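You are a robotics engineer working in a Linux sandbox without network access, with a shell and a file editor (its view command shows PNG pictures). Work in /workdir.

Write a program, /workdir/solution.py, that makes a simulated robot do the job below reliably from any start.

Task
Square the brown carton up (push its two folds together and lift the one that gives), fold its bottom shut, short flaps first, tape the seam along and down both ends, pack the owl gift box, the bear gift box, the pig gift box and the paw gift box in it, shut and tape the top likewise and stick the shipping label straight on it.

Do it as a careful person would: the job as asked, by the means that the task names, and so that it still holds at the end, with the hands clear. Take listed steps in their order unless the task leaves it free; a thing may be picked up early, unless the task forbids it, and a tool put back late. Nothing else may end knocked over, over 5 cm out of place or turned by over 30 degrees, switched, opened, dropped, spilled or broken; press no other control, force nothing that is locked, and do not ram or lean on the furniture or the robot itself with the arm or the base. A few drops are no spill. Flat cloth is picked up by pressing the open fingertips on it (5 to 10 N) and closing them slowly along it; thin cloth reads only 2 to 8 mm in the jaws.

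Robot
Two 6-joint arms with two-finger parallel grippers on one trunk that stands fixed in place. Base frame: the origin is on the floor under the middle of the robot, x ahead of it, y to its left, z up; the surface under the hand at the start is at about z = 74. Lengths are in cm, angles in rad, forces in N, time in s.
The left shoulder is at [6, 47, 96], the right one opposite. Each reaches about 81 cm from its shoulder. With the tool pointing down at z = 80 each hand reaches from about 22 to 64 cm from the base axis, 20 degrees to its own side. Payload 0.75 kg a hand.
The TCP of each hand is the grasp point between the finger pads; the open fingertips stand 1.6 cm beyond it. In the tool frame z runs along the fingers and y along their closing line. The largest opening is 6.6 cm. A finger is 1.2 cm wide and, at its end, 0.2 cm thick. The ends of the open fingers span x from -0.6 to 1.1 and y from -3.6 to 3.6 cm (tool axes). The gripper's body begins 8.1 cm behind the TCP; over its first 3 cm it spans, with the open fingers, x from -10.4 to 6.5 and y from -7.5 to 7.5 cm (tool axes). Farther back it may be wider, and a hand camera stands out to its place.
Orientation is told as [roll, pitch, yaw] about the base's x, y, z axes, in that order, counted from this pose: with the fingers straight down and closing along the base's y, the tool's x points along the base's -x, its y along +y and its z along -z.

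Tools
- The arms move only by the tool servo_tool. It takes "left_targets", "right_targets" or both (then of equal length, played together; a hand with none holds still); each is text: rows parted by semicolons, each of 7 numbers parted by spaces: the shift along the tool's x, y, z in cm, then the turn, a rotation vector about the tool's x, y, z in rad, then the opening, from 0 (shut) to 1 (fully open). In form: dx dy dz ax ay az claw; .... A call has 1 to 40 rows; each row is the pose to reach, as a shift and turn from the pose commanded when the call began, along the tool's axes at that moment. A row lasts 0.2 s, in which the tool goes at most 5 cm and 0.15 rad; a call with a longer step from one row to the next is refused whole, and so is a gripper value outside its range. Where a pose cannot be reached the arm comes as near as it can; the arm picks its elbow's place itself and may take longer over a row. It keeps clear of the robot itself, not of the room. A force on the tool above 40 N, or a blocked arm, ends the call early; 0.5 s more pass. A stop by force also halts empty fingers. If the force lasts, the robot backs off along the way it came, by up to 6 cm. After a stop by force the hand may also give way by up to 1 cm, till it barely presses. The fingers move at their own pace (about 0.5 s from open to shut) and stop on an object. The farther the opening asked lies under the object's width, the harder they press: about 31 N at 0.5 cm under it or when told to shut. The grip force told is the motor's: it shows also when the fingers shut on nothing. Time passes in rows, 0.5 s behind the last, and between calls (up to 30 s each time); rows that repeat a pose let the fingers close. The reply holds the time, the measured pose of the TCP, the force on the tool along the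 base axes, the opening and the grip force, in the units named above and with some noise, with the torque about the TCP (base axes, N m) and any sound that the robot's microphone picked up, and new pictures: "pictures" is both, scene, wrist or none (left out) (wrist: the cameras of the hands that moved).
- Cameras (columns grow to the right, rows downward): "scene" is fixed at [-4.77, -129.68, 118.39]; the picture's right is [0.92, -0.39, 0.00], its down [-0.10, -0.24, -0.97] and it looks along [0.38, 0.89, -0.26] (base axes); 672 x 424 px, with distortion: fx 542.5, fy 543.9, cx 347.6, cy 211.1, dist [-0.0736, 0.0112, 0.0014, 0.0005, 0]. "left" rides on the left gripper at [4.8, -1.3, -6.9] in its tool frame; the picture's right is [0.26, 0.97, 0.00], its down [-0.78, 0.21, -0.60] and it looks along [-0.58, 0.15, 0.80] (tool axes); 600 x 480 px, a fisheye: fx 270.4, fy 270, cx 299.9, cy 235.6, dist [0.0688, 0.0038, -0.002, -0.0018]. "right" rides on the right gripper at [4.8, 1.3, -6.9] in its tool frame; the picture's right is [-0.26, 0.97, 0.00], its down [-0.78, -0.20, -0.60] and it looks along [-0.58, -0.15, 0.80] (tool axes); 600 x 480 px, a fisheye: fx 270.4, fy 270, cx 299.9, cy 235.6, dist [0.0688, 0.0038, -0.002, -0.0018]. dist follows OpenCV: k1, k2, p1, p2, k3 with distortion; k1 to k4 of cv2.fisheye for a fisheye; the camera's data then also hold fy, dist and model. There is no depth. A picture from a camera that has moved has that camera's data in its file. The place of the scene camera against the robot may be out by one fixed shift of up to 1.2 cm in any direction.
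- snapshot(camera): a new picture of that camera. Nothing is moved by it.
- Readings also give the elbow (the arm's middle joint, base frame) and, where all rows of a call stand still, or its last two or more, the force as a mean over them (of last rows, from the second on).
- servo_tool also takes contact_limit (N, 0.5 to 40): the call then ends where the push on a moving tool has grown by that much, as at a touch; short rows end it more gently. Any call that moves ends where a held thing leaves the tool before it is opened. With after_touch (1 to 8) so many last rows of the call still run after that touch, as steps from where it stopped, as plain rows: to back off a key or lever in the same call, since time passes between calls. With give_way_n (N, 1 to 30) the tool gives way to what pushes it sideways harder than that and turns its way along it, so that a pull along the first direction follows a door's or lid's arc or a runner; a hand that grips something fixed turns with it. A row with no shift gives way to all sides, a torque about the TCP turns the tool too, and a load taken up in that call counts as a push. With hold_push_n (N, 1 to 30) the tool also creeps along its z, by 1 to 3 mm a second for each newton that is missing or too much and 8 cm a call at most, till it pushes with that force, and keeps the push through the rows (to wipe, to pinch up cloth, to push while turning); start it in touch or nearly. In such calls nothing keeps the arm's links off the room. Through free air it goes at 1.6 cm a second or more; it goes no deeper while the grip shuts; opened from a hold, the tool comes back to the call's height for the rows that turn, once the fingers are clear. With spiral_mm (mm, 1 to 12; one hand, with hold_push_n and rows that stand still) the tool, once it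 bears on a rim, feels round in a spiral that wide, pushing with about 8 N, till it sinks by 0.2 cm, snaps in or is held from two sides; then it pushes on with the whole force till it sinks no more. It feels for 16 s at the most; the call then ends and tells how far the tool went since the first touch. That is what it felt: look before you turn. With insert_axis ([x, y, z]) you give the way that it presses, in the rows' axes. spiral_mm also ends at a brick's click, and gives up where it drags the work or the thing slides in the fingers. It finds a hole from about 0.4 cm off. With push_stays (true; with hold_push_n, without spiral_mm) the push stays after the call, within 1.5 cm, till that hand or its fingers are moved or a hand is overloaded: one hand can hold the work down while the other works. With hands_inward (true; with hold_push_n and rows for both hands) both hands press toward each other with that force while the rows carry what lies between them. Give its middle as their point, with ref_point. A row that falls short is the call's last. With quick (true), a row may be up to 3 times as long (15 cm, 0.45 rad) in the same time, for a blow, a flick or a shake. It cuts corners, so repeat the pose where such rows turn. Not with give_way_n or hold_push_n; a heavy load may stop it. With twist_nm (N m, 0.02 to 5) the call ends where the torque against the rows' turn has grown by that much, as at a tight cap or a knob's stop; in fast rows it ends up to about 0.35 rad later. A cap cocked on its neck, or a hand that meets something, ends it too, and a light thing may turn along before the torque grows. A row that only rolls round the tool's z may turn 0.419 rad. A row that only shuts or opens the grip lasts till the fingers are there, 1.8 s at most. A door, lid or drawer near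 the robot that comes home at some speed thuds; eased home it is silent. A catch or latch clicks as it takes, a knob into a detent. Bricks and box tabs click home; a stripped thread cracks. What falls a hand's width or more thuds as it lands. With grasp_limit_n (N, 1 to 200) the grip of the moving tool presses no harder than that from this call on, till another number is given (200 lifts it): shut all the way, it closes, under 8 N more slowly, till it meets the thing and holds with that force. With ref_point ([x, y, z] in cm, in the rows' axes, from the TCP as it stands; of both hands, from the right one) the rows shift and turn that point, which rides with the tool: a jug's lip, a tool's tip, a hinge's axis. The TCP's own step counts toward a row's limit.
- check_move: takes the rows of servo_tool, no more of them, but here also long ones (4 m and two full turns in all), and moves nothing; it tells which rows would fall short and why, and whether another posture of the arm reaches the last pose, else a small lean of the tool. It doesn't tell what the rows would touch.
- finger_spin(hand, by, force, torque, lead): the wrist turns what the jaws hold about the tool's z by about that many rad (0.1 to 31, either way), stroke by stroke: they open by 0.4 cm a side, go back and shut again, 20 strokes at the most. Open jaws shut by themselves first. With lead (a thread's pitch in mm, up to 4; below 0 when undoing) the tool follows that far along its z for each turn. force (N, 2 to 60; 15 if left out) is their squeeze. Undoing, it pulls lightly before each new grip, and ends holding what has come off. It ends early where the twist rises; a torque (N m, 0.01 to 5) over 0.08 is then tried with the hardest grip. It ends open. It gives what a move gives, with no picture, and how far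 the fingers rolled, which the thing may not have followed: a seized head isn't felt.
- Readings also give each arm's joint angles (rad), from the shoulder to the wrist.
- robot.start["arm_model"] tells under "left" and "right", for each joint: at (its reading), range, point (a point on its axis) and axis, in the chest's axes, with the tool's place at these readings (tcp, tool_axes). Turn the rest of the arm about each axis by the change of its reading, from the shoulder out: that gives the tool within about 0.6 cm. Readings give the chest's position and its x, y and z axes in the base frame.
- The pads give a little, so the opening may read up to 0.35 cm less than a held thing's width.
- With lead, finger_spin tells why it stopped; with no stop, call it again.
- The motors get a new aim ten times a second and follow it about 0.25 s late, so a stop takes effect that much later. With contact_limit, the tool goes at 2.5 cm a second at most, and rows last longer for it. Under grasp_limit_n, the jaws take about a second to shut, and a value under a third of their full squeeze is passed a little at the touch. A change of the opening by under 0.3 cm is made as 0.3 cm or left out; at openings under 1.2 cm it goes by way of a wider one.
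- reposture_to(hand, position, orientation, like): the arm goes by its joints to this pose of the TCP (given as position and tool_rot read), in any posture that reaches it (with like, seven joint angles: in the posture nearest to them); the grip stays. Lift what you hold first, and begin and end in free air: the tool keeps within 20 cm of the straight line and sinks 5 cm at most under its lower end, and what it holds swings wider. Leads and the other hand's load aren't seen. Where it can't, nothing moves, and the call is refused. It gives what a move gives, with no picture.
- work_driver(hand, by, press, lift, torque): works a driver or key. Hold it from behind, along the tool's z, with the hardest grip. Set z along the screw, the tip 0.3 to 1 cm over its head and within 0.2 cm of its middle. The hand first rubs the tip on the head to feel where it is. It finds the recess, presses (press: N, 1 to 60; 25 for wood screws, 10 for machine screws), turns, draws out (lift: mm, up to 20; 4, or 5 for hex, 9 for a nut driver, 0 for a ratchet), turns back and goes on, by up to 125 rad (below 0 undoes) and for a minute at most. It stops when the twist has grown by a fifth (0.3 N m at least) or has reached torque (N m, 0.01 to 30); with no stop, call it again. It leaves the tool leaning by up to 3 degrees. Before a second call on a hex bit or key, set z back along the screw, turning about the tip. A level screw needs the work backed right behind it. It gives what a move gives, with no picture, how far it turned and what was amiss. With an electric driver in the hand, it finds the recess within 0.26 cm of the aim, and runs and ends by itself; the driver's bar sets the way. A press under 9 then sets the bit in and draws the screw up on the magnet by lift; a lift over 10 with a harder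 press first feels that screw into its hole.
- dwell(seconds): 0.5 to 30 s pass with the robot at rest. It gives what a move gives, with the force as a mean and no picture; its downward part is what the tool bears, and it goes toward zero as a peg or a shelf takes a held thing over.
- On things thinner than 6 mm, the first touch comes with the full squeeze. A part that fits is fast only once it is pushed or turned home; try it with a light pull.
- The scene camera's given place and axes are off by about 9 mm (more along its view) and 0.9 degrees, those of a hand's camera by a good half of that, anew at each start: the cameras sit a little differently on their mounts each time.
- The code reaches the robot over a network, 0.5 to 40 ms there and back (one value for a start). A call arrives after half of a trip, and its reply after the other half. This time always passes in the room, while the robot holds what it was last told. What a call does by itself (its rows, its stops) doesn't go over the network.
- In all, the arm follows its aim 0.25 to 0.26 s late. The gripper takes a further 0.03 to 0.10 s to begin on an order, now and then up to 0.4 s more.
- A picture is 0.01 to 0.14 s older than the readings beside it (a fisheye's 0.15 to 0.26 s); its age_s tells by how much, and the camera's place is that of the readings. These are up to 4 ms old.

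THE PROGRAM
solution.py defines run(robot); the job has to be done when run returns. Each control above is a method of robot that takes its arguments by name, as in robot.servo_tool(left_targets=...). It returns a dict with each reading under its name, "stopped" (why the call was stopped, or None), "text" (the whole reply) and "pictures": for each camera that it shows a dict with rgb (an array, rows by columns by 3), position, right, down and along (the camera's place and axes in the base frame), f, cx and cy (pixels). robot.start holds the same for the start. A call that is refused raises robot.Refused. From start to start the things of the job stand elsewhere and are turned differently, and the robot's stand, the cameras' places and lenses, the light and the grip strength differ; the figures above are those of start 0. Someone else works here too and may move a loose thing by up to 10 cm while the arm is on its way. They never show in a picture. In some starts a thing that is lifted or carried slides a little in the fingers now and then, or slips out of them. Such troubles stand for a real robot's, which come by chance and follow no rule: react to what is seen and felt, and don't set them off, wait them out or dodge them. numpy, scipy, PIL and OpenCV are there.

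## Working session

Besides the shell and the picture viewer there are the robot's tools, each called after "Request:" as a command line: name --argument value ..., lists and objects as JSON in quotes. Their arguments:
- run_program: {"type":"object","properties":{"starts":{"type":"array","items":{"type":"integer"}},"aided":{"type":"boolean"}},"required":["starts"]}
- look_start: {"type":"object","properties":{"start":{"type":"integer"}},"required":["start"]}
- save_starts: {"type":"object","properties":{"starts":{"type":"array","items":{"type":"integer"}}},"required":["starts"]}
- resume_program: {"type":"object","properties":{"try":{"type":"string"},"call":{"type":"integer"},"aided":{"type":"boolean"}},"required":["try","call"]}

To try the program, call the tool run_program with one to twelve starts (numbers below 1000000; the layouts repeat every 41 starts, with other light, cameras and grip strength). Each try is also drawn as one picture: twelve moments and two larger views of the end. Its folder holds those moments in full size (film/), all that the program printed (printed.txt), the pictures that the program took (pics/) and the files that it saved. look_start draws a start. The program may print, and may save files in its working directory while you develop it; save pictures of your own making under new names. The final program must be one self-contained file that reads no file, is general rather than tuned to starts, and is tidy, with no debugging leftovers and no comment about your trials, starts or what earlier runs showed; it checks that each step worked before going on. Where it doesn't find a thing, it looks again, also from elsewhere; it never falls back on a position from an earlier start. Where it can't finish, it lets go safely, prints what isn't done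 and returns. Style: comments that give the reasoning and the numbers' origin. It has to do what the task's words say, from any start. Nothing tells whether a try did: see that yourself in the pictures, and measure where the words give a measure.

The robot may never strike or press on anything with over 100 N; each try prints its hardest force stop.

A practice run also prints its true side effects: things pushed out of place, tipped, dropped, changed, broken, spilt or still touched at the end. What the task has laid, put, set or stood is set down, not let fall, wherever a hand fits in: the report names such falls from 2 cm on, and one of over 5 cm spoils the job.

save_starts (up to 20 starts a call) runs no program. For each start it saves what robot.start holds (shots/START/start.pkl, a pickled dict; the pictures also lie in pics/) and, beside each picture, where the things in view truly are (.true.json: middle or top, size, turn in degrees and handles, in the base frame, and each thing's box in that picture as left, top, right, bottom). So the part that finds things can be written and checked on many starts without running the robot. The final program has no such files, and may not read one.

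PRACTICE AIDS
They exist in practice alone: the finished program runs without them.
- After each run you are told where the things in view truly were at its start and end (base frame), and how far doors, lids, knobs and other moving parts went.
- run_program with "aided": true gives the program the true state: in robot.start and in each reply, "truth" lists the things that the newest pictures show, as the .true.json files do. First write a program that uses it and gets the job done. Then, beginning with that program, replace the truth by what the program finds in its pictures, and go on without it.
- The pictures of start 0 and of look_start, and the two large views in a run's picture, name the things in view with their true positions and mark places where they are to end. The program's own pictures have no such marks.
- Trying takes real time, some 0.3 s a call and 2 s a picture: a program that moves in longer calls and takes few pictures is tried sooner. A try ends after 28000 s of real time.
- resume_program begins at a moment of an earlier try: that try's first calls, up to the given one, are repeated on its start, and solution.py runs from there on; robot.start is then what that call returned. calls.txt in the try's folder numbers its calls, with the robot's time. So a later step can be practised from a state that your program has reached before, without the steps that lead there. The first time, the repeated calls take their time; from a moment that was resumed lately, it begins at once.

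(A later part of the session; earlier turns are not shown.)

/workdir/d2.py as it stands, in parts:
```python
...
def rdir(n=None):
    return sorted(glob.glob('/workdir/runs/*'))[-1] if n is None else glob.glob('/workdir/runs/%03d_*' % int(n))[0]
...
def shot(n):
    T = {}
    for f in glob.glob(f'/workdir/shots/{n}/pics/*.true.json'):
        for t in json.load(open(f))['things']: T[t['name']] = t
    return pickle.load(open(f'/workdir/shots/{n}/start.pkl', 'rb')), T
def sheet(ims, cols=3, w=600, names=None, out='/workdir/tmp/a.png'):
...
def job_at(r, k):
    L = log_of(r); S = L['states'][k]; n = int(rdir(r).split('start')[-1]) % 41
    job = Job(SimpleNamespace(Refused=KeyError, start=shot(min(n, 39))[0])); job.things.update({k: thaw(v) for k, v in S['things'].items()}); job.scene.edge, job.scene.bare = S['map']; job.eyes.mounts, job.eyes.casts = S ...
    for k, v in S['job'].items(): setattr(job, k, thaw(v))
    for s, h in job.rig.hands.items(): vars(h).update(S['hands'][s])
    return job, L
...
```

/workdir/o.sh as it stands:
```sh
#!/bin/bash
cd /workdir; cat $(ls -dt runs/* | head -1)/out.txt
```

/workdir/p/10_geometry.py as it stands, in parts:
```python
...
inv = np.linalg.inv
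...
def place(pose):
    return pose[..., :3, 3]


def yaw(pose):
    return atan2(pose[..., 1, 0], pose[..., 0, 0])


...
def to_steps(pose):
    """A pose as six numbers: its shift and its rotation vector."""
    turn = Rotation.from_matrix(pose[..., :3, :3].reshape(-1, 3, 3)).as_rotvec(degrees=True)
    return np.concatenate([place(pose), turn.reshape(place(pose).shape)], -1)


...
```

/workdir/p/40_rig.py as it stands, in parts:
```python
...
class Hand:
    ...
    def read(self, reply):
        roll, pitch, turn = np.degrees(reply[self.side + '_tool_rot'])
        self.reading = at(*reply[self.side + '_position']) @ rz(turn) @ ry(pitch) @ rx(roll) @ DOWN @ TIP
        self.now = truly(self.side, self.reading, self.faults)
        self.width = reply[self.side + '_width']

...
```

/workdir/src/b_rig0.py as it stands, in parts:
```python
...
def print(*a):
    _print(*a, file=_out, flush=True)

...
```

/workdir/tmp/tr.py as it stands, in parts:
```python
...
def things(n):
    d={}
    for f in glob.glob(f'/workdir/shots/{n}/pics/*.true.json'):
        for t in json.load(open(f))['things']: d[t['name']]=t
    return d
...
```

```bash
cd /workdir && cat p/30_things.py; grep -n "^def \|^class " p/10_geometry.py p/20_arm.py p/50_view.py p/55_fit.py
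```

```text
# ==== The things ==================================================================================
# Their measures were taken from the things themselves.

TABLE = 74.0

# A block is a solid cuboid. Balls whose depth is under `bare` may touch it.
Block = namedtuple('Block', 'pose half bare', defaults=[-1.0])


def gap_to_block(bulk, block):
    out = np.abs(apply(inv(block.pose), bulk[..., :3])) - block.half
    deepest = np.maximum(np.maximum(out[..., 0], out[..., 1]), out[..., 2])
    gaps = norm(np.maximum(out, 0)) + np.minimum(deepest, 0) - bulk[..., 3]
    return np.where(bulk[..., 4] < block.bare, 99, gaps).min(-1)


def worked_on(blocks, bare):
    return [block._replace(bare=bare) for block in blocks]


def filling(half, radius):
    """Balls that line a cuboid from within, its corners included."""
    inner = np.maximum(np.asarray(half) - 0.6 * radius, 0)
    grid = lattice(*(np.linspace(-h, h, int(np.ceil(h / radius / 1.3)) + 1) for h in inner))
    return balls(grid[np.isclose(np.abs(grid), inner).any(1)], radius)


def dashed(corners, step):
    """A closed line through the corners, cut into dashes [n, 2, 3] of about that length."""
    points = np.vstack([np.linspace(a, b, int(norm(b - a) / step + 0.6) or 1, endpoint=False)
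                        for a, b in zip(corners, np.roll(corners, -1, 0))])
    return np.stack([points, np.roll(points, -1, 0)], 1)


def rectangle(pose, x, y, step=0.8):
    return dashed(apply(pose, [(x, y, 0), (-x, y, 0), (-x, -y, 0), (x, -y, 0)]), step)


def circle(centre, radius):
    return dashed(centre + place(rz(np.arange(0, 360, 12)) @ at(radius)), np.inf)


def faces_of(block, step):
    """The rims of a block's six faces."""
    turns = [rx(0), rx(180), rx(90), rx(-90), ry(90), ry(-90)]
    sizes = [np.abs(block.half @ turn[:3, :3]) for turn in turns]
    return [rectangle(block.pose @ turn @ at(z=z), x, y, step) for turn, (x, y, z) in zip(turns, sizes)]


def outline_of(*rims):
    """The dashes of these rims; of two that lie on each other, only one."""
    dashes = np.concatenate(rims)
    middles = dashes.mean(1)
    return dashes[~np.tril(norm(middles[:, None] - middles) < 0.15, -1).any(1)]


class Thing:
    """Something with a pose. Its blocks (`parts`), the edges that can be seen on it (`outline`) and
    the blocks that bear its colour (`painted`) are given in its own frame."""
    parts = ()
    painted = property(lambda self: self.parts)
    PERIOD = 180  # turned by so much, it looks the same
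    CLEAR = 0.8  # about this share of its outline shows as edges in a picture
    WEIGHT, BALANCE, CONTACT = 0.0, 0 * Z, 0 * Z  # where a held thing is heavy, or pushed with

    def __init__(self, pose):
        self.pose = pose

    @property
    def middle(self):
        return place(self.pose @ np.mean([part.pose for part in self.painted], 0))

    def but(self, **changes):
        twin = object.__new__(type(self))
        vars(twin).update(vars(self), **changes)
        return twin

    def blocks(self):
        return [part._replace(pose=self.pose @ part.pose) for part in self.parts]

    def varied(self, change, frame):
        """The thing shifted and turned by six numbers, in the given frame."""
        return self.but(pose=frame @ from_steps(change[:6]) @ inv(frame) @ self.pose)


GIFT_SIZES = {'owl': (9.2, 5.4, 4.2), 'bear': (7.0, 5.0, 3.2),
              'pig': (5.2, 5.2, 3.4), 'paw': (5.2, 5.2, 2.8)}


class Gift(Thing):
    """A gift box. Its frame is at its middle, with z up."""

    def __init__(self, pose, size):
        super().__init__(pose)
        self.half = vec(*size) / 2
        self.parts = [Block(at(), self.half)]
        self.bulk = filling(self.half, 0.9)
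        x, y, z = self.half
        self.outline = outline_of(*faces_of(self.parts[0], 0.7), rectangle(at(z=z), 0.88 * x, 0.88 * y))


class Label(Thing):
    """The label. Its frame is at the middle of the end that overhangs the feeder, with x along it."""
    HALF = vec(5.7, 3.8, 0.05)
    parts, outline = [Block(at(HALF[0]), HALF)], rectangle(at(HALF[0]), *HALF[:2])
    bulk = moved(at(HALF[0]), filling(HALF, 1.0))


class Feeder(Thing):
    """The feeder with the label on it, in the label's frame."""
    HEIGHT, PERIOD = 7.5, 360
    parts = [Block(at(8.7, 0, -3.8), vec(5.4, 5.9, 3.7)), *Label.parts]
    painted, outline = Label.parts, outline_of(Label.outline, *faces_of(parts[0], 1.0))


class Gun(Thing):
    """The tape gun. Its frame is at the middle of the handle, with x toward the nose and z along
    the roll's axis, which is upright while it lies on the table."""
    HEIGHT, WEIGHT, PERIOD, CLEAR = 2.9, 4.0, 360, 0.7
    BALANCE, HUB = vec(11, 1.5, 0), vec(12.7, 2.47, 0)
    CONTACT = ROLLER = vec(23.45, -3.3, 0)
    parts = [Block(at(0.28), vec(6.15, 1.0, 1.45)), Block(at(21, -1), vec(4.0, 3.6, 2.7)),
             Block(at(*HUB), vec(5.1, 2.7, 2.6)), Block(at(*HUB), vec(2.7, 5.1, 2.6))]
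    painted = [parts[0], Block(at(*HUB + 2.7 * Z), vec(2.8, 2.8, 0))]
    outline = outline_of(*faces_of(parts[0], 1.0), circle(HUB + 2.7 * Z, 3.55),
                         circle(HUB + 2.4 * Z, 5.3), circle(HUB - 2.4 * Z, 5.3))
    bulk = np.vstack([balls(lattice((-4.5, -1, 2.5), [0], [0]), 1.9),
                      balls(HUB + place(rz(np.arange(0, 360, 60)) @ at(3)), 3.0),
                      balls([(19.5, -1, 0), (22.5, -2.3, 0), (22.5, 0.5, 0)], 2.7)])


# The carton: half its inner length and width, its walls' height from crease to crease, the length
# of a flap, and the board's thickness.
LENGTH, WIDTH, WALL, FLAP, BOARD = 11.0, 8.0, 10.1, 8.0, 0.35
DEPTH = WALL / 2 + FLAP  # from the middle of a wall to the end of its flap
SHORT, LONG = (0, 1), (2, 3)  # the flaps at +x and -x, and at -y and +y


class Flat(Thing):
    """The carton as it comes. Its frame is on the table under the middle of its lower long wall,
    with x toward the top flaps and y toward the left fold."""
    MIDDLE, HALF = at(0, -WIDTH, 0.6), vec(DEPTH, LENGTH + WIDTH, 0.6)
    ANGLE = 2  # the short walls' slope, by which the right fold stands 0.55 cm off the table
    parts = [Block(MIDDLE, HALF)]
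    bulk = moved(MIDDLE, filling(HALF, 1.0))
    outline = rectangle(MIDDLE @ rx(-1) @ at(z=0.2), *HALF[:2])


class Carton(Thing):
    """The squared carton. Its frame is in the middle of the rim that is worked on, level with the
    long flaps' creases, with x along the seam and z out of the carton.

    `flaps` are the angles of that rim's flaps, 0 when straight and 90 when shut. `floored` says
    that the other end is shut, `skew` by how much the walls are out of square.
    """
    HALVES = WIDTH, WIDTH, LENGTH, LENGTH

    def __init__(self, pose, flaps=(0, 0, 0, 0), floored=False, skew=0.0):
        super().__init__(pose)
        self.flaps, self.floored, self.skew = vec(*flaps), floored, skew

    @property
    def height(self):
        return WALL + (BOARD / 2 if self.floored else FLAP)

    def standing(self, x, y, azimuth):
        return self.but(pose=at(x, y, TABLE + self.height) @ rz(azimuth))

    def with_flaps(self, pair, angle):
        flaps = self.flaps.copy()
        flaps[list(pair)] = angle
        return self.but(flaps=flaps)

    @property
    def creases(self):
        """A frame at the middle of each flap's crease: x points inward, z out of the carton.
        The short flaps are creased one board lower, so that the long ones can lie on them."""
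        ends = rz(vec(180, 0)) @ at(-LENGTH) @ rz(self.skew) @ at(-BOARD / 2, 0, -BOARD)
        sides = rz(vec(90, -90) + self.skew) @ at(-WIDTH) @ rz(-self.skew) @ at(-BOARD / 2)
        return np.concatenate([ends, sides])

    @property
    def parts(self):
        """The four flaps, then the four walls."""
        creases, down = self.creases, self.height / 2
        flaps, walls = creases @ ry(self.flaps) @ at(z=FLAP / 2), creases @ at(z=-down)
        return ([Block(p, vec(BOARD / 2, h, FLAP / 2)) for p, h in zip(flaps, self.HALVES)]
                + [Block(p, vec(BOARD / 2, h, down)) for p, h in zip(walls, self.HALVES)])

    def panels(self, step):
        """The rims of the flaps, which are cut 0.25 cm narrow, and of the walls."""
        rims = []
        for crease, angle, half, low in zip(self.creases, self.flaps, self.HALVES, (BOARD, BOARD, 0, 0)):
            down = self.height / 2 - low
            rims += [rectangle(crease @ ry(angle) @ at(z=FLAP / 2) @ ry(-90), FLAP / 2, half - 0.25, step),
                     rectangle(crease @ at(z=-down) @ ry(-90), down, half + BOARD / 2, step)]
        return rims

    @property
    def outline(self):
        return np.concatenate(self.panels(1.0))

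    def varied(self, change, frame):
        return super().varied(change, frame).but(skew=self.skew + change[6], flaps=self.flaps + change[7:])

    @property
    def bulk(self):
        top = FLAP * max(0, cos(self.flaps).max())
        half = vec(LENGTH + BOARD, WIDTH + BOARD, (top + self.height) / 2)
        return moved(at(z=top - half[2]), filling(half, 2.5))


def raised(flat, angle):
    """The carton as it lies once its short walls have risen so, with its frame at the bottom rim."""
    middle = at(-WALL / 2, -WIDTH * cos(angle), BOARD + WIDTH * sin(angle))
    return Carton(flat.pose @ middle @ rz(-90) @ rx(90), skew=angle - 90)


def flattened(carton):
    """The reverse: how a lying carton would lie if flat, and how far its short walls have risen."""
    if isinstance(carton, Flat):
        return carton, Flat.ANGLE
    angle = 90 + carton.skew
    pose = carton.pose @ inv(raised(Flat(at()), angle).pose)
    return Flat(at(*place(pose)[:2], TABLE) @ rz(yaw(pose))), angle


# ==== The room that is left =======================================================================

# The robot's own bench, the arms' feet and the post behind them.
FIXED = [Block(at(-2.5, 0, 80.3), vec(20.5, 60, 3)), Block(at(-22, 3, 125), vec(5, 9, 45)),
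         Block(at(5, 47, 88), vec(9, 9, 5)), Block(at(5, -47, 88), vec(9, 9, 5))]
TABLE_TOP = Block(at(50, 0, TABLE - 50), vec(200, 200, 50))
MAP_X, MAP_Y = np.arange(10, 95, 0.5), np.arange(-95, 70, 0.5)

# One way of doing a step: the hand and its waypoints, the least clearance on the way, how much is
# wrong with it in all, the balls that it sweeps, and the values of the options that it took.
Plan = namedtuple('Plan', 'side path room cost swept choice')


def least_room(plans):
    return min(plan.room for plan in plans)


class Scene:
    """What is known of the table: the job's things, its near edge, and where else it is bare."""

    def __init__(self):
        self.things = {}
        self.edge = vec(0, 17)  # x = edge[0] * y + edge[1]
        # Distance from the nearest foreign thing. Until the table has been seen it is taken to
        # be covered with them, about 20 cm high.
        self.bare = np.full((len(MAP_X), len(MAP_Y)), -9.0)

    def blocks(self, *left_out):
        return [block for name, thing in self.things.items() if name not in left_out
                for block in thing.blocks()]

    def without(self, *names, **added):
        scene = Scene()
        scene.edge, scene.bare = self.edge, self.bare
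        scene.things = {name: thing for name, thing in self.things.items() if name not in names} | added
        return scene

    def inside_edge(self, points):
        return points[..., 0] - np.polyval(self.edge, points[..., 1])

    def gap_to_foreign(self, bulk):
        """Of foreign things only the ground is known. They are taken to rise from it at 2 in 1,
        which is steeper than the leaflet that leans behind the work."""
        i = np.clip((bulk[..., 0] - MAP_X[0]) * 2, 0, len(MAP_X) - 1).astype(int)
        j = np.clip((bulk[..., 1] - MAP_Y[0]) * 2, 0, len(MAP_Y) - 1).astype(int)
        rise = np.maximum(bulk[..., 2] - TABLE - 2, 0)
        return (0.9 * self.bare[i, j] + 0.45 * rise - bulk[..., 3]).min(-1)

    def gaps(self, bulk, blocks, bare=3.0):
        """Clearances of a set of balls, one for each obstacle, along the last axis."""
        blocks = [TABLE_TOP._replace(bare=bare), *FIXED, *blocks]
        gaps = [self.gap_to_foreign(bulk), *(gap_to_block(bulk, block) for block in blocks)]
        return np.stack(np.broadcast_arrays(*gaps), -1)

    def ranked(self, side, paths, claw, blocks, choices, cost=0.0, load=NOTHING, beside=NOTHING,
               enough=2.0, count=1):
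        """The best few of the paths. Each clearance under `enough` adds to an option's cost.

        `beside` are the other arm's balls. Options are looked at in the order of what their
        joints alone cost, until none that is left can be better.
        """
        joints, span = posture(side, paths)
        jumps = np.abs(np.diff(joints, axis=1)).max((1, 2), initial=0) > 120
        slack = np.where(jumps, -9, joint_room(joints, span).min(1))
        floor = np.ravel(cost) + np.maximum(enough - slack, 0) ** 2
        order, plans = np.argsort(floor), []
        for first in range(0, len(order), 24):
            batch = order[first:first + 24]
            if len(plans) == count and floor[batch[0]] >= plans[-1].cost - 0.3:
                break
            bulk = arm_bulk(side, joints[batch], claw, load)
            these = [b._replace(pose=b.pose[batch]) if b.pose.ndim == 4 else b for b in blocks]
            gaps = np.column_stack([self.gaps(bulk, these).min(1),
                                    gap_to_itself(bulk, load).min(1),
                                    gap_between(bulk, beside).min(1)])
            costs = floor[batch] + (np.maximum(enough - gaps, 0) ** 2).sum(1)
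            plans += [Plan(side, paths[i], min(slack[i], gaps[k].min()), costs[k], bulk[k],
                           SimpleNamespace(**{name: v[i, 0] for name, v in vars(choices).items()}))
                      for k, i in enumerate(batch)]
            plans = sorted(plans, key=lambda plan: plan.cost)[:count]
        return plans

    def best(self, *args, **kwargs):
        return self.ranked(*args, **kwargs)[0]


def tightened(plan, room, enough=2.0):
    """The plan with one more clearance taken into account."""
    return plan._replace(room=min(plan.room, room), cost=plan.cost + max(enough - room, 0) ** 2)


def best_pair(lefts, rights):
    """Of two hands' plans, played together, the pair that goes best. Each arm may be 1 cm from
    where it is read, so they keep 1 cm more from each other than from things."""
    lowest, best = np.inf, None
    for left, right in sorted(itertools.product(lefts, rights), key=lambda pair: pair[0].cost + pair[1].cost):
        if left.cost + right.cost < lowest - 0.2:
            right = tightened(right, gap_between(left.swept, right.swept).min() - 1)
            if left.cost + right.cost < lowest:
                lowest, best = left.cost + right.cost, (left, right)
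    return best


p/10_geometry.py:23:class Trouble(Exception):
p/10_geometry.py:27:def expect(condition, complaint):
p/10_geometry.py:38:def norm(vectors):
p/10_geometry.py:42:def vec(*numbers):
p/10_geometry.py:46:def sin(angle):
p/10_geometry.py:50:def cos(angle):
p/10_geometry.py:54:def atan2(y, x):
p/10_geometry.py:58:def wrap(angle, period=360):
p/10_geometry.py:62:def at(x=0.0, y=0.0, z=0.0):
p/10_geometry.py:70:def about(axis, angle):
p/10_geometry.py:84:def pointing(azimuth, lean, roll=0.0, tilt=0.0):
p/10_geometry.py:92:def place(pose):
p/10_geometry.py:96:def yaw(pose):
p/10_geometry.py:100:def apply(pose, points):
p/10_geometry.py:105:def to_steps(pose):
p/10_geometry.py:111:def from_steps(steps):
p/10_geometry.py:119:def blend(first, last, share):
p/10_geometry.py:123:def apart(first, last):
p/10_geometry.py:129:def near(first, last, distance, angle):
p/10_geometry.py:133:def lattice(*ranges):
p/10_geometry.py:137:def options(**ranges):
p/10_geometry.py:142:def chain(*paths):
p/20_arm.py:17:def links(side, joints):
p/20_arm.py:27:def tip_at(side, joints):
p/20_arm.py:31:def posture(side, tip):
p/20_arm.py:48:def truly(side, reading, faults):
p/20_arm.py:53:def joint_room(joints, span):
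p/20_arm.py:61:def balls(centres, radius, depth=0.0):
p/20_arm.py:67:def moved(pose, bulk):
p/20_arm.py:71:def hand_part(*rows):
p/20_arm.py:90:def hand_bulk(side, claw, load=NOTHING):
p/20_arm.py:96:def arm_bulk(side, joints, claw, load=NOTHING):
p/20_arm.py:106:def gap_between(some, others):
p/20_arm.py:115:def gap_to_itself(bulk, load):
p/50_view.py:3:class View:
p/50_view.py:69:def robust_fit(terms, values, guess, scale):
p/50_view.py:79:def map_table(scene, views):
p/55_fit.py:3:def hidden(eye, points, blocks):
p/55_fit.py:15:def edges_across(view, pixels, tangents, reach):
p/55_fit.py:27:def settle(edges, levers, weights, so_far, starts, blurs):
p/55_fit.py:44:class Sight:
p/55_fit.py:66:def slopes(function, values):
p/55_fit.py:71:def fit_outline(view, model, others, mean, spread, random):
```

```bash
cd /workdir && cat d2.py | head -120; cat mk.py; cat dev_job.py; ls runs 2>/dev/null | tail -3; ls -d *79* */*79* 2>/dev/null
```

```text
import pickle, glob, json, sys, os, time
from PIL import Image
for _f in sorted(glob.glob('/workdir/p/[1-8]*.py')): exec(compile(open(_f).read(), _f, 'exec'))
np.set_printoptions(suppress=True, linewidth=200, precision=2)
def rdir(n=None):
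    return sorted(glob.glob('/workdir/runs/*'))[-1] if n is None else glob.glob('/workdir/runs/%03d_*' % int(n))[0]
def picture(f):
    d = json.load(open(f[:-4] + '.json')); d['rgb'] = np.array(Image.open(f).convert('RGB')); return d
def load(f): return View(f[:-4].split('_')[-1], picture(f))
def shot(n):
    T = {}
    for f in glob.glob(f'/workdir/shots/{n}/pics/*.true.json'):
        for t in json.load(open(f))['things']: T[t['name']] = t
    return pickle.load(open(f'/workdir/shots/{n}/start.pkl', 'rb')), T
def sheet(ims, cols=3, w=600, names=None, out='/workdir/tmp/a.png'):
    o = []
    for k, im in enumerate(ims):
        name = str(names[k]) if names else ''
        if isinstance(im, str):
            name = name or os.path.basename(im)[:-4]
            f = im; im = np.array(Image.open(im).convert('RGB'))
            if f.endswith('left.png') or f.endswith('right.png'): im = im[::-1, ::-1]
        if im.ndim == 2: im = np.dstack([np.uint8(np.clip(im * 255., 0, 255))] * 3)
        im = cv2.resize(np.ascontiguousarray(im), (w, int(im.shape[0] * w / im.shape[1])), interpolation=cv2.INTER_AREA if w < im.shape[1] else cv2.INTER_CUBIC)
        cv2.putText(im, name, (4, 14), 0, 0.45, (255, 255, 0), 1, cv2.LINE_AA)
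        o.append(im)
    rows = [o[i:i + cols] for i in range(0, len(o), cols)]
    hs = [max(i.shape[0] for i in r) for r in rows]
    W = np.zeros((sum(hs), w * min(cols, len(o)), 3), np.uint8); y = 0
    for r, h in zip(rows, hs):
        for k, im in enumerate(r): W[y:y + im.shape[0], k * w:(k + 1) * w] = im
        y += h
    Image.fromarray(W).save(out)
exec(open('/workdir/truth.py').read())
def start_views(S):
    arms = np.vstack([Hand(s, S).bulk() for s in SIDES])
    return [View(c, S['pictures'][c], arms) for c in ('left', 'right', 'scene')]
def start_scene(n):
    f = f'/workdir/tmp/scene{n}.pkl'
    S, T = shot(n); sc = Scene()
    for k in (*GIFT_SIZES, 'feeder', 'flat'): sc.things[k.replace('flat', 'carton')] = true_thing(T, k)
    if os.path.exists(f):
        G, sc.edge, sc.bare = pickle.load(open(f, 'rb')); sc.things['gun'] = Gun(G); return S, sc
    V = start_views(S); v = V[2]
    # register the scene camera by the true boxes' pixels, then find the gun by its red parts
    red = np.float32((v.colour[..., 0] > .65) & (v.colour[..., 1] > -.35))
    o = options(x=np.arange(20, 62, .7), y=np.arange(-80, -32, .7), a=np.arange(-30, 46, 3))
    P = np.vstack([lattice(np.linspace(-5.7, 6, 9), (-.9, .9), (-1.3, 1.5)), Gun.HUB + place(rz(np.arange(0, 360, 15)) @ at(3.3, 0, 2.8))])
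    G = (at(o.x, o.y, 76.9) @ rz(o.a))[:, 0]
    s = np.concatenate([v.sample(cv2.GaussianBlur(red, (0, 0), 1.5), v.project(apply(g, P))).mean(1) for g in np.array_split(G, 8)])
    sc.things['gun'] = Gun(G[s.argmax()])
    map_table(sc, V)
    pickle.dump((G[s.argmax()], sc.edge, sc.bare), open(f, 'wb'))
    return S, sc
def draw(sc, extra=(), dots=None, k=2):
    im = np.dstack([np.where(sc.bare > 0, 255, 170)] * 3).astype(np.uint8)
    im[MAP_X[:, None] < np.polyval(sc.edge, MAP_Y)] = (200, 220, 255)
    im = cv2.resize(im[::-1, ::-1].copy(), None, fx=k / 2, fy=k / 2, interpolation=cv2.INTER_NEAREST)
    px = lambda P: np.int32(np.c_[(MAP_Y[-1] - P[:, 1]), (MAP_X[-1] - P[:, 0])] * k)
    if dots is not None:
        for p in px(dots): cv2.circle(im, tuple(map(int, p)), 0, (255, 120, 255))
    for col, bl in [((0, 0, 0), sc.blocks())] + [(c, t.blocks()) for c, t in zip([(255, 0, 0), (0, 160, 0), (0, 0, 255), (200, 120, 0)], extra)]:
        for b in bl: cv2.polylines(im, [cv2.convexHull(px(apply(b.pose, lattice(*[(-h, h) for h in b.half]))))], True, col, 1)
    return im
def overlay(v, pose, dashes, blocks=(), col=(0, 255, 0), k=1, im=None):
    im = cv2.resize(v.rgb, None, fx=k, fy=k, interpolation=cv2.INTER_CUBIC) if im is None else im
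    d = dashes[~hidden(place(pose), dashes.mean(1), blocks)]
    for a, b in (v.project(d, pose) + .5) * k - .5:
        cv2.line(im, tuple(np.int32(16 * a).tolist()), tuple(np.int32(16 * (a + .5 * (b - a))).tolist()), col, 1, cv2.LINE_AA, 4)
    return im
def pmap(f, xs):
    from multiprocessing import Pool
    with Pool(2) as p: return p.map(f, xs)
def old_log(r):
    """yields (n, reply, truth so far) of an experiment run"""
    T = {}
    for e in pickle.load(open(rdir(r) + '/log.pkl', 'rb')):
        t = e['reply'].get('truth') or []
        now = {x['name']: x for x in (t['things'] if isinstance(t, dict) else t)}
        T = {**T, **now}
        yield e['n'], e['reply'], T
def bare_bulk(reply): return np.vstack([Hand(s, reply).bulk() for s in SIDES])
import zlib
def log_of(r):
    d = rdir(r); L = pickle.load(open(d + '/log.pkl', 'rb'))
    if not os.path.exists(d + '/crc.pkl'):
        pickle.dump({zlib.crc32(np.array(Image.open(f).convert('RGB')).tobytes()): f for f in glob.glob(d + '/pics/*.png')}, open(d + '/crc.pkl', 'wb'))
    F = pickle.load(open(d + '/crc.pkl', 'rb'))
    for s in L['shots']: s['file'] = F.get(s['crc'])
    return L
def eyes_of(n):
    S, T = shot(n); rig = Rig(SimpleNamespace(start=S), Scene()); return Eyes(rig), T
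def err(th, tr):
    if tr is None: return vec(0, 0, 0)
    per = 90 if isinstance(th, Gift) and th.half[0] == th.half[1] else th.PERIOD
    return vec(*(place(th.pose) - place(tr.pose))[:2], wrap(yaw(th.pose) - yaw(tr.pose), per))
SHAPES = {'carton': Flat(at(z=TABLE)), 'gun': Gun(at(z=TABLE + Gun.HEIGHT)), 'feeder': Feeder(at(z=TABLE + Feeder.HEIGHT)), **{name: Gift(at(z=TABLE + size[2] / 2), size) for name, size in GIFT_SIZES.items()}}
def show(v, *things, k=1, mask=None):
    im = cv2.resize(v.rgb if mask is None else np.uint8(v.rgb * (1 - .6 * mask[..., None]) + .6 * mask[..., None] * (255, 0, 255)), None, fx=k, fy=k, interpolation=cv2.INTER_CUBIC)
    for t, c in zip(things, [(0, 255, 0), (255, 0, 0), (0, 160, 255)] + [(255, 255, 0)] * 9):
        if t is not None: overlay(v, v.pose, apply(t.pose, t.outline), t.blocks(), c, k, im)
    return im
def thaw(x):
    if not isinstance(x, tuple): return x
    if x[0] == 'Gift': return Gift(x[1]['pose'], 2 * x[1]['half'])
    t = object.__new__(globals()[x[0]]); vars(t).update(x[1]); return t
def job_at(r, k):
    L = log_of(r); S = L['states'][k]; n = int(rdir(r).split('start')[-1]) % 41
    job = Job(SimpleNamespace(Refused=KeyError, start=shot(min(n, 39))[0])); job.things.update({k: thaw(v) for k, v in S['things'].items()}); job.scene.edge, job.scene.bare = S['map']; job.eyes.mounts, job.eyes.casts = S['eyes']
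    for k, v in S['job'].items(): setattr(job, k, thaw(v))
    for s, h in job.rig.hands.items(): vars(h).update(S['hands'][s])
    return job, L
def surveyed(r):
    """Eyes of a run just before calibration"""
    L = log_of(r); C = L['states']['cal']; F = pickle.load(open(rdir(r) + '/crc.pkl', 'rb'))
    E = object.__new__(Eyes); E.scene = Scene(); E.rig = Rig(SimpleNamespace(start=shot(0)[0]), E.scene); E.mounts = dict.fromkeys(MOUNT, np.zeros(6)); E.views = []
    for c, crc, reading, arms in C['views']:
        v = View(c, picture(F[crc]), arms); v.given, v.reading = v.pose, reading; E.views.append(v)
    E.scene.things.update({k: thaw(v) for k, v in C['things'].items()}); E.casts = C.get('casts') or L['states'][1]['eyes'][1]
    return E, C['T']
"""mk.py [final] | mk.py [from=RUN:STEP] [last=K] [rescue=1] [quiet=1] [add=file]"""
import sys, glob, pickle, zlib, py_compile
A = dict(a.split('=') if '=' in a else (a, 1) for a in sys.argv[1:])
s = ''.join(open(f).read() for f in sorted(glob.glob('/workdir/p/[1-8]*.py')))
if 'final' not in A:
    res, first = None, 0
    if 'from' in A:
        r, first = A['from'].split(':'); d = glob.glob(f'/workdir/runs/{r}*')[0]; S = pickle.load(open(d + '/log.pkl', 'rb'))['states'][int(first)]
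        res = zlib.compress(pickle.dumps(S)); print('resume', d.split('/')[-1], 'call', S['call'])
    s += ''.join(open('/workdir/' + f).read() for f in ['truth.py', 'dev_log.py', 'dev_job.py'] + ([A['add']] if 'add' in A else []))
    s += f"\nRESUME = {res!r}\nFIRST, LAST, RESCUE, QUIET = {first}, {A.get('last', 99)}, {A.get('rescue', 0)}, {A.get('quiet', 0)}\n"
open('/workdir/solution.py', 'w').write(s); py_compile.compile('/workdir/solution.py', doraise=True)


# ======== DEV: truth comparison, resume ========
DEV.n = 0
class Proxy:
    def __init__(s, robot): s.robot, s.start, s.Refused = robot, robot.start, robot.Refused
    def __getattr__(s, k):
        def call(**kw):
            r = getattr(s.robot, k)(**kw); DEV.n += 1
            if k == 'snapshot': note(r)
            return r
        return call
def truth_of(name, guess, age=1.0):
    T = {k: v for k, v in DEV.T.items() if v['t'] > DEV.t - age}
    try: return true_thing(T, 'flat' if isinstance(guess, Flat) else name, guess)
    except Exception as e: say('truth?', repr(e))
def off(th, tr):
    if tr is None: return '(no truth) at', np.r_[place(th.pose), yaw(th.pose)]
    per = 90 if isinstance(th, Gift) and th.half[0] == th.half[1] else th.PERIOD
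    r = ['err', np.r_[place(th.pose) - place(tr.pose), wrap(yaw(th.pose) - yaw(tr.pose), per)]]
    if isinstance(th, Carton): r += [np.r_[th.skew - tr.skew, th.flaps - tr.flaps].round().astype(int), 'true', np.r_[place(tr.pose), yaw(tr.pose)], np.r_[tr.skew, tr.flaps].round().astype(int)]
    return r
_view, _tried, _glance, _grip_on, _survey, _approach, _grip, _press = Eyes.view, Eyes.tried, Eyes.glance, Eyes.grip_on, Eyes.survey, Job.approach, Rig.grip, Rig.press
def view(self, camera, reply=None):
    v = _view(self, camera, reply); v.arms = np.vstack([h.bulk() for h in self.rig.hands.values()]); v.crc = zlib.crc32(np.ascontiguousarray(v.rgb).tobytes()); DEV.views = getattr(DEV, 'views', [])[-5:] + [v]; return v
def tried(self, *a, **k):
    g = _tried(self, *a, **k); DEV.merits = getattr(DEV, 'merits', []) + [g.merit]; DEV.tried = (getattr(DEV, 'tried', []) + [g.thing])[-len(DEV.merits):]; return g
def record(self, kind, name, cameras, before, after, **more):
    tr = truth_of(name, after)
    DEV.looks.append(dict(kind=kind, name=name, t=DEV.t, before=freeze(before), after=freeze(after), true=freeze(tr), views=[(v.camera, v.crc, v.pose) for v in DEV.views[-len(cameras):]],
        arms=np.vstack([h.bulk() for h in self.rig.hands.values()]), others=[tuple(b) for b in self.scene.blocks(name)], casts=self.casts, **more))
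    return tr
def glance(self, name, *cameras, **k):
    before, DEV.merits = self.scene.things[name], []
    ok = _glance(self, name, *cameras, **k); th = self.scene.things[name]
    tr = record(self, 'glance', name, cameras, before, th, or_else=[freeze(x) for x in k.get('or_else', ())])
    bad = tr is not None and (not ok or apart(th.pose, tr.pose)[0] > .7 or isinstance(th, Carton) and np.abs(np.r_[th.flaps - tr.flaps, 3 * (th.skew - tr.skew)]).max() > 11)
    if bad or not ok or not QUIET or isinstance(th, Carton) and (not near(before.pose, th.pose, 1.5, 4) or np.abs(before.flaps - th.flaps).max() > 8):
        say('#%d' % (len(DEV.looks) - 1), 'BAD' if bad else 'see' if ok else 'MISS', name, ''.join(c[0] for c in cameras), max([m for m, t in zip(DEV.merits, DEV.tried) if t is th] or DEV.merits[:1]), *off(th, tr))
    if bad and RESCUE: self.scene.things[name] = tr; return True
    return ok
def grip_on(self, side, name, thing, *cameras, **k):
    grip = self.rig.hands[side].load.grip; DEV.merits = []; g = _grip_on(self, side, name, thing, *cameras, **k); tip = self.rig.hands[side].now; th = thing.but(pose=tip @ inv(g))
    tr = record(self, 'grip', name, cameras, thing.but(pose=tip @ inv(grip)), th, tip=tip)
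    if name == 'gun' or not QUIET or not near(g, grip, .5, 4) or max(DEV.merits) < .7:
        say('#%d grip' % (len(DEV.looks) - 1), name, max(DEV.merits), to_steps(inv(g) @ grip), *(('roller err', place(th.pose @ at(*Gun.ROLLER)) - place(tr.pose @ at(*Gun.ROLLER))) if tr and name == 'gun' else ()))
    return g
def survey(self):
    _survey(self)
    say('faults', *[h.faults for h in self.rig.hands.values()]); say(*[x for k, th in self.scene.things.items() for x in (k, off(th, truth_of(k, th, 999))[1])])
_calibrate = Eyes.calibrate
def calibrate(self):
    DEV.states['cal'] = dict(things={k: freeze(v) for k, v in self.scene.things.items()}, views=[(v.camera, v.crc, v.reading, v.arms) for v in self.views], T=DEV.T, casts=self.casts); _calibrate(self)
Eyes.calibrate = calibrate
def approach(self, *a, **k):
    plans = _approach(self, *a, **k)
    for p in plans:
        if p.room < (.5 if QUIET else 1): say('  ', tell(p))
    return plans
def grip(self, side, claw, *a):
    w = _grip(self, side, claw, *a)
    if claw == 0 and not QUIET: say('  width', w, 'miss', self.hands[side].miss)
    return w
def press(self, side, pose, *a):
    f = _press(self, side, pose, *a)
    if not QUIET or apart(f, pose)[0] > .6: say('  press', side, place(f) - place(pose))
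    return f
Eyes.view, Eyes.tried, Eyes.glance, Eyes.grip_on, Eyes.survey, Job.approach, Rig.grip, Rig.press = view, tried, glance, grip_on, survey, approach, grip, press
def freeze(x): return (type(x).__name__, {k: v for k, v in vars(x).items() if k != 'parts'}) if isinstance(x, Thing) else x
def thaw(x):
    if not isinstance(x, tuple): return x
    if x[0] == 'Gift': return Gift(x[1]['pose'], 2 * x[1]['half'])
    t = object.__new__(globals()[x[0]]); vars(t).update(x[1]); return t
KEPT = ('squaring', 'taping', 'packing', 'packer', 'needed')
def save(job):
    return dict(call=DEV.n, t=DEV.t, things={k: freeze(v) for k, v in job.things.items()}, map=(job.scene.edge, job.scene.bare), eyes=(dict(job.eyes.mounts), job.eyes.casts), job={k: freeze(getattr(job, k)) for k in KEPT},
        hands={s: {k: v for k, v in vars(h).items() if k != 'load'} for s, h in job.rig.hands.items()})
def restore(job, S):
    DEV.n = S['call']; job.things.update({k: thaw(v) for k, v in S['things'].items()}); job.scene.edge, job.scene.bare = S['map']; job.eyes.mounts, job.eyes.casts = S['eyes']
    for k, v in S['job'].items(): setattr(job, k, thaw(v))
    for s, h in job.rig.hands.items(): vars(h).update(S['hands'][s])
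_einit = Eyes.__init__
def einit(self, rig):
    if RESUME: self.rig, self.scene, self.views = rig, rig.scene, []
    else: _einit(self, rig)
Eyes.__init__ = einit
_steps = Job.steps
def steps(job):
    if RESUME: restore(job, pickle.loads(zlib.decompress(RESUME)))
    def wrapped(k, title, step):
        def go():
            DEV.states.setdefault(k, save(job)); say('==', k, title)
            try: step()
            except job.troubles as e: say('TROUBLE', e, '<', ' '.join(f'{f.name}:{f.lineno}' for f in traceback.extract_tb(e.__traceback__)[1:-1])); raise
        return title, go
    return [wrapped(k, *s) for k, s in enumerate(_steps(job)) if FIRST <= k <= LAST]
Job.steps = steps
_run = run
def run(robot): dev_run(Proxy(robot), _run)
def watch(cls, name, fmt=lambda self, r, *a, **k: [r]):
    f = getattr(cls, name)
    def g(self, *a, **k):
        r = f(self, *a, **k); o = fmt(self, r, *a, **k)
        if o is not None: say(' ', name, *o)
        return r
    setattr(cls, name, g)
watch(Job, 'touch_table', lambda self, r, *a: [r] if abs(r) > .4 else None)
def peek(rig, tag='peek'):
    rig.robot.snapshot(camera='scene'); th = rig.scene.things.get('carton'); tr = truth_of('carton', th if isinstance(th, Carton) else lying(th))
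    if tr: say('  ', tag, np.r_[place(tr.pose), yaw(tr.pose)], np.r_[tr.skew, tr.flaps].round().astype(int))
    return tr
watch(Rig, 'wait', lambda self, r, s: peek(self, 'held') and None if s > 5 and not QUIET else None)
watch(Eyes, 'sees_tape', lambda self, r, *a: None if r else [r, a])
_let_go = Job.let_go
def let_go(self):
    try: _let_go(self)
    except Exception as e: say('LET GO', repr(e), '<', ' '.join(f'{f.name}:{f.lineno}' for f in traceback.extract_tb(e.__traceback__)[1:-1])); raise
Job.let_go = let_go
077_start0
078_start0
079_start0
runs/079_start0
```

```bash
cd /workdir && export OMP_NUM_THREADS=1 OPENBLAS_NUM_THREADS=1; sed -n 120,200p d2.py; ./o.sh | tail -12; python3 - <<'E'
exec(open('d2.py').read())
S,T=shot(0)
for k,v in T.items():
    if 'label' in k or 'feed' in k or 'print' in k: print(k,{a:b for a,b in v.items() if a!='name'})
E
```

```text
    return E, C['T']
def look_at(r, k, L=None):
    """(eyes, views, before, after, true, look) of a logged look"""
    L = L or log_of(r); F = pickle.load(open(rdir(r) + '/crc.pkl', 'rb')); l = L['looks'][k]; V = []
    for c, crc, pose in l['views']: v = View(c, picture(F[crc]), l['arms']); v.pose = pose; V.append(v)
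    E = object.__new__(Eyes); E.scene = SimpleNamespace(blocks=lambda *a: [Block(*b) for b in l['others']], things={l['name']: thaw(l['before'])}); E.casts = l['casts']
    E.rig = SimpleNamespace(random=np.random.default_rng(0), wait=lambda s: 0, hands={s: SimpleNamespace(now=l.get('tip')) for s in SIDES}); E.view = lambda c: [v for v in V if v.camera == c][0]
    return E, V, thaw(l['before']), thaw(l['after']), thaw(l['true']), l
def looks_sheet(r, ks, w=450, cols=4):
    ims = []
    for k in ks:
        E, V, b, a, t, l = look_at(r, k); ims += [show(v, a, t)[::-1, ::-1] if v.camera in SIDES else show(v, a, t) for v in V]
    sheet(ims, cols, w)
def trace(r, t0, t1, side=RIGHT, F=np.eye(4), P=np.eye(4)):
    for rep, h in log_of(r)['calls']:
        if t0 <= rep['t'] <= t1:
            a, n, f = h[side]; R = F[:3, :3].T
            print(rep['t'], 'aim', place(inv(F) @ a @ P).round(1), 'miss', (R @ place((n - a) @ P)).round(1), '%.0f°' % apart(a, n)[1], 'F', (R @ f).round(), 'felt', -(R @ rep[side + '_wrist_force']).round(), rep.get('heard') or '')
def film(r, t):
    return min(glob.glob(rdir(r) + '/film/*'), key=lambda f: abs(float(f.split('_')[-1][:-5]) - t))
def legs(r, end='top', t0=0):
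    last = None
    for s in log_of(r)['shots']:
        if s['reply']['t'] < t0: continue
        v = tuple(round(s['T'].get(f'brown carton {n} {end} flap', {'now': np.nan})['now'], 1) for n in ('left', 'right', 'front', 'back'))
        if v != last: print(int(s['reply']['t']), v, end='; ')
        last = v
    print()
 1400 #20 BAD feeder ls 0.68 err [ -0.6   6.5  -6.4 -73.3]
 1404 #21 BAD feeder ls 0.58 err [  7.1   9.8 -11.1 -45.3]
 1408 #22 BAD feeder ls 0.64 err [  -6.6    0.3  -17.3 -106.3]
 1411 #23 BAD feeder ls 0.80 err [  2.8   2.8 -20.9 -87.3]
 1418 #24 BAD feeder ls 0.67 err [ 5.8 -3.  -2.5  6.7]
 1423 #25 BAD feeder ls 0.80 err [  3.3   7.1 -10.2 -70.1]
 1429 #26 BAD feeder ls 0.65 err [ 5.8 -3.  -2.4  1.9]
 1434 #27 BAD feeder ls 0.79 err [  3.6   7.3 -10.  -70.2]
 1440 #28 BAD feeder ls 0.65 err [ 5.5 -2.9 -2.6 -2.2]
 1445 #29 BAD feeder ls 0.81 err [  3.9   7.1  -9.9 -69. ]
 1445 TROUBLE the feeder is not where it seemed to be < stick_label:2221 approach:2452
 1458 real 764 s, 103 calls, 64 pictures
shipping label {'centre': [53.5, 1.5, 81.5], 'size': [7.6, 11.4, 0.0], 'yaw': -90.0, 'tilt': 0, 'foot_top_z': [81.4, 81.6], 'box': [222, 237, 276, 297]}
```

```bash
cd /workdir && export OMP_NUM_THREADS=1 OPENBLAS_NUM_THREADS=1; ./o.sh | grep -A12 "== 17" | head -16; python3 - <<'E'
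exec(open('d2.py').read())
job,L=job_at(79,17)
t0=L['states'][17]['t']
F=job.things['feeder'].pose
print(place(F),yaw(F))
for rep,h in L['calls']:
    if t0+8<rep['t']<t0+30:
        a,n,f=h[LEFT]; print(rep['t'],place(inv(F)@a).round(2),place(inv(F)@n).round(2),to_steps(inv(a)@n)[3:].round(1),rep['left_wrist_force'],rep['left_wrist_torque'],rep['left_width'],rep['left_finger_force'])
for s in L['shots']:
    if t0<s['reply']['t']<t0+40 and 'shipping label' in s['T']: print(s['reply']['t'],s['file'][-16:],{k:v for k,v in s['T']['shipping label'].items() if k in('centre','yaw','tilt','foot_top_z')})
E
```

```text
 1323 == 17 stick the label on
 1348 TROUBLE the label is not in the fingers < stick_label:2224
 1354 == 17 stick the label on
 1359 #14 BAD feeder ls 0.70 err [  3.2   5.6  -5.2 -49.9]
 1362 #15 BAD feeder ls 0.57 err [  8.1   8.8 -10.7 -50.9]
 1366 #16 BAD feeder ls 0.81 err [ -1.8   0.2 -17.7 -76. ]
 1374 #17 BAD feeder ls 0.66 err [ 6.  -3.7 -2.8  0. ]
 1379 #18 BAD feeder ls 0.84 err [  4.7   6.9  -9.9 -70.2]
 1385 #19 BAD feeder ls 0.71 err [ 5.9 -3.7 -2.7 -2.3]
 1390 TROUBLE the label is not in the fingers < stick_label:2224
 1396 == 17 stick the label on
 1400 #20 BAD feeder ls 0.68 err [ -0.6   6.5  -6.4 -73.3]
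 1404 #21 BAD feeder ls 0.58 err [  7.1   9.8 -11.1 -45.3]
 1408 #22 BAD feeder ls 0.64 err [  -6.6    0.3  -17.3 -106.3]
 1411 #23 BAD feeder ls 0.80 err [  2.8   2.8 -20.9 -87.3]
 1418 #24 BAD feeder ls 0.67 err [ 5.8 -3.  -2.5  6.7]
[47.68  1.55 81.49] 0.012324598782160152
1338.2 [-3.71  2.8   5.  ] [14.89  8.94 26.99] [ 37.7   2.8 -93.8] [3.4, -3.0, -1.1] [-0.04, 0.02, 0.09] 3.25 0.1
1342.1 [-3.71  2.8   5.  ] [-3.92  2.69  4.64] [-0.3  0.6  0.5] [0.9, -1.8, -0.1] [-0.03, 0.04, 0.02] 3.25 0.1
1343.1 [-3.71  2.8   5.  ] [-3.94  2.71  4.6 ] [-0.4  0.5  0.6] [2.1, -1.3, -1.1] [0.02, 0.08, -0.07] 3.25 0.1
1344.9 [-1.48  1.62 -0.2 ] [-1.34  1.63  0.2 ] [ 0.4 -0.6 -0.5] [-1.1, 1.9, 1.3] [0.04, 0.09, -0.01] 3.25 0.1
1346.7 [ 1.55 -0.12 -0.19] [ 1.53 -0.17 -0.27] [-0.3 -0.1 -0.1] [-2.0, 2.4, 1.1] [-0.02, -0.05, 0.02] 3.25 0.0
1348.2 [ 1.55 -0.12 -0.19] [ 1.92 -0.53  1.09] [ 1.4 -0.  -0.8] [-7.0, 8.1, 13.6] [-0.17, -0.27, 0.09] 0.0 30.9
1350.2 [ 1.55 -0.12 -0.19] [ 1.93 -0.54  1.1 ] [ 1.4 -0.  -0.8] [-5.7, 6.3, 11.3] [-0.12, -0.26, 0.11] 0.0 30.8
1329.2 ics/666_left.png {'centre': [53.5, 1.5, 81.5], 'yaw': -90.0, 'tilt': 0, 'foot_top_z': [81.4, 81.6]}
1329.2 cs/667_scene.png {'centre': [53.5, 1.5, 81.5], 'yaw': -90.0, 'tilt': 0, 'foot_top_z': [81.4, 81.6]}
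1343.1 ics/671_left.png {'centre': [53.5, 1.5, 81.5], 'yaw': -90.0, 'tilt': 0, 'foot_top_z': [81.4, 81.6]}
1343.1 cs/672_scene.png {'centre': [53.5, 1.5, 81.5], 'yaw': -90.0, 'tilt': 0, 'foot_top_z': [81.4, 81.6]}
1358.8 ics/680_left.png {'centre': [48.1, 0.2, 86.7], 'yaw': -40.0, 'tilt': 67, 'foot_top_z': [80.8, 92.5]}
1358.8 cs/681_scene.png {'centre': [48.1, 0.2, 86.7], 'yaw': -40.0, 'tilt': 67, 'foot_top_z': [80.8, 92.5]}
1362.1 ics/684_left.png {'centre': [43.1, -2.9, 92.2], 'yaw': -39.0, 'tilt': 74, 'foot_top_z': [86.6, 97.8]}
1362.1 cs/685_scene.png {'centre': [43.1, -2.9, 92.2], 'yaw': -39.0, 'tilt': 74, 'foot_top_z': [86.6, 97.8]}
```

```bash
cd /workdir && export OMP_NUM_THREADS=1 OPENBLAS_NUM_THREADS=1; python3 - <<'E'
exec(open('d2.py').read())
d=rdir(79)
a=np.array(Image.open(d+'/pics/671_left.png').convert('RGB'))
b=np.array(Image.open(d+'/pics/666_left.png').convert('RGB'))
sheet([a,b],2,700)
E
```

```text
(no output)
```

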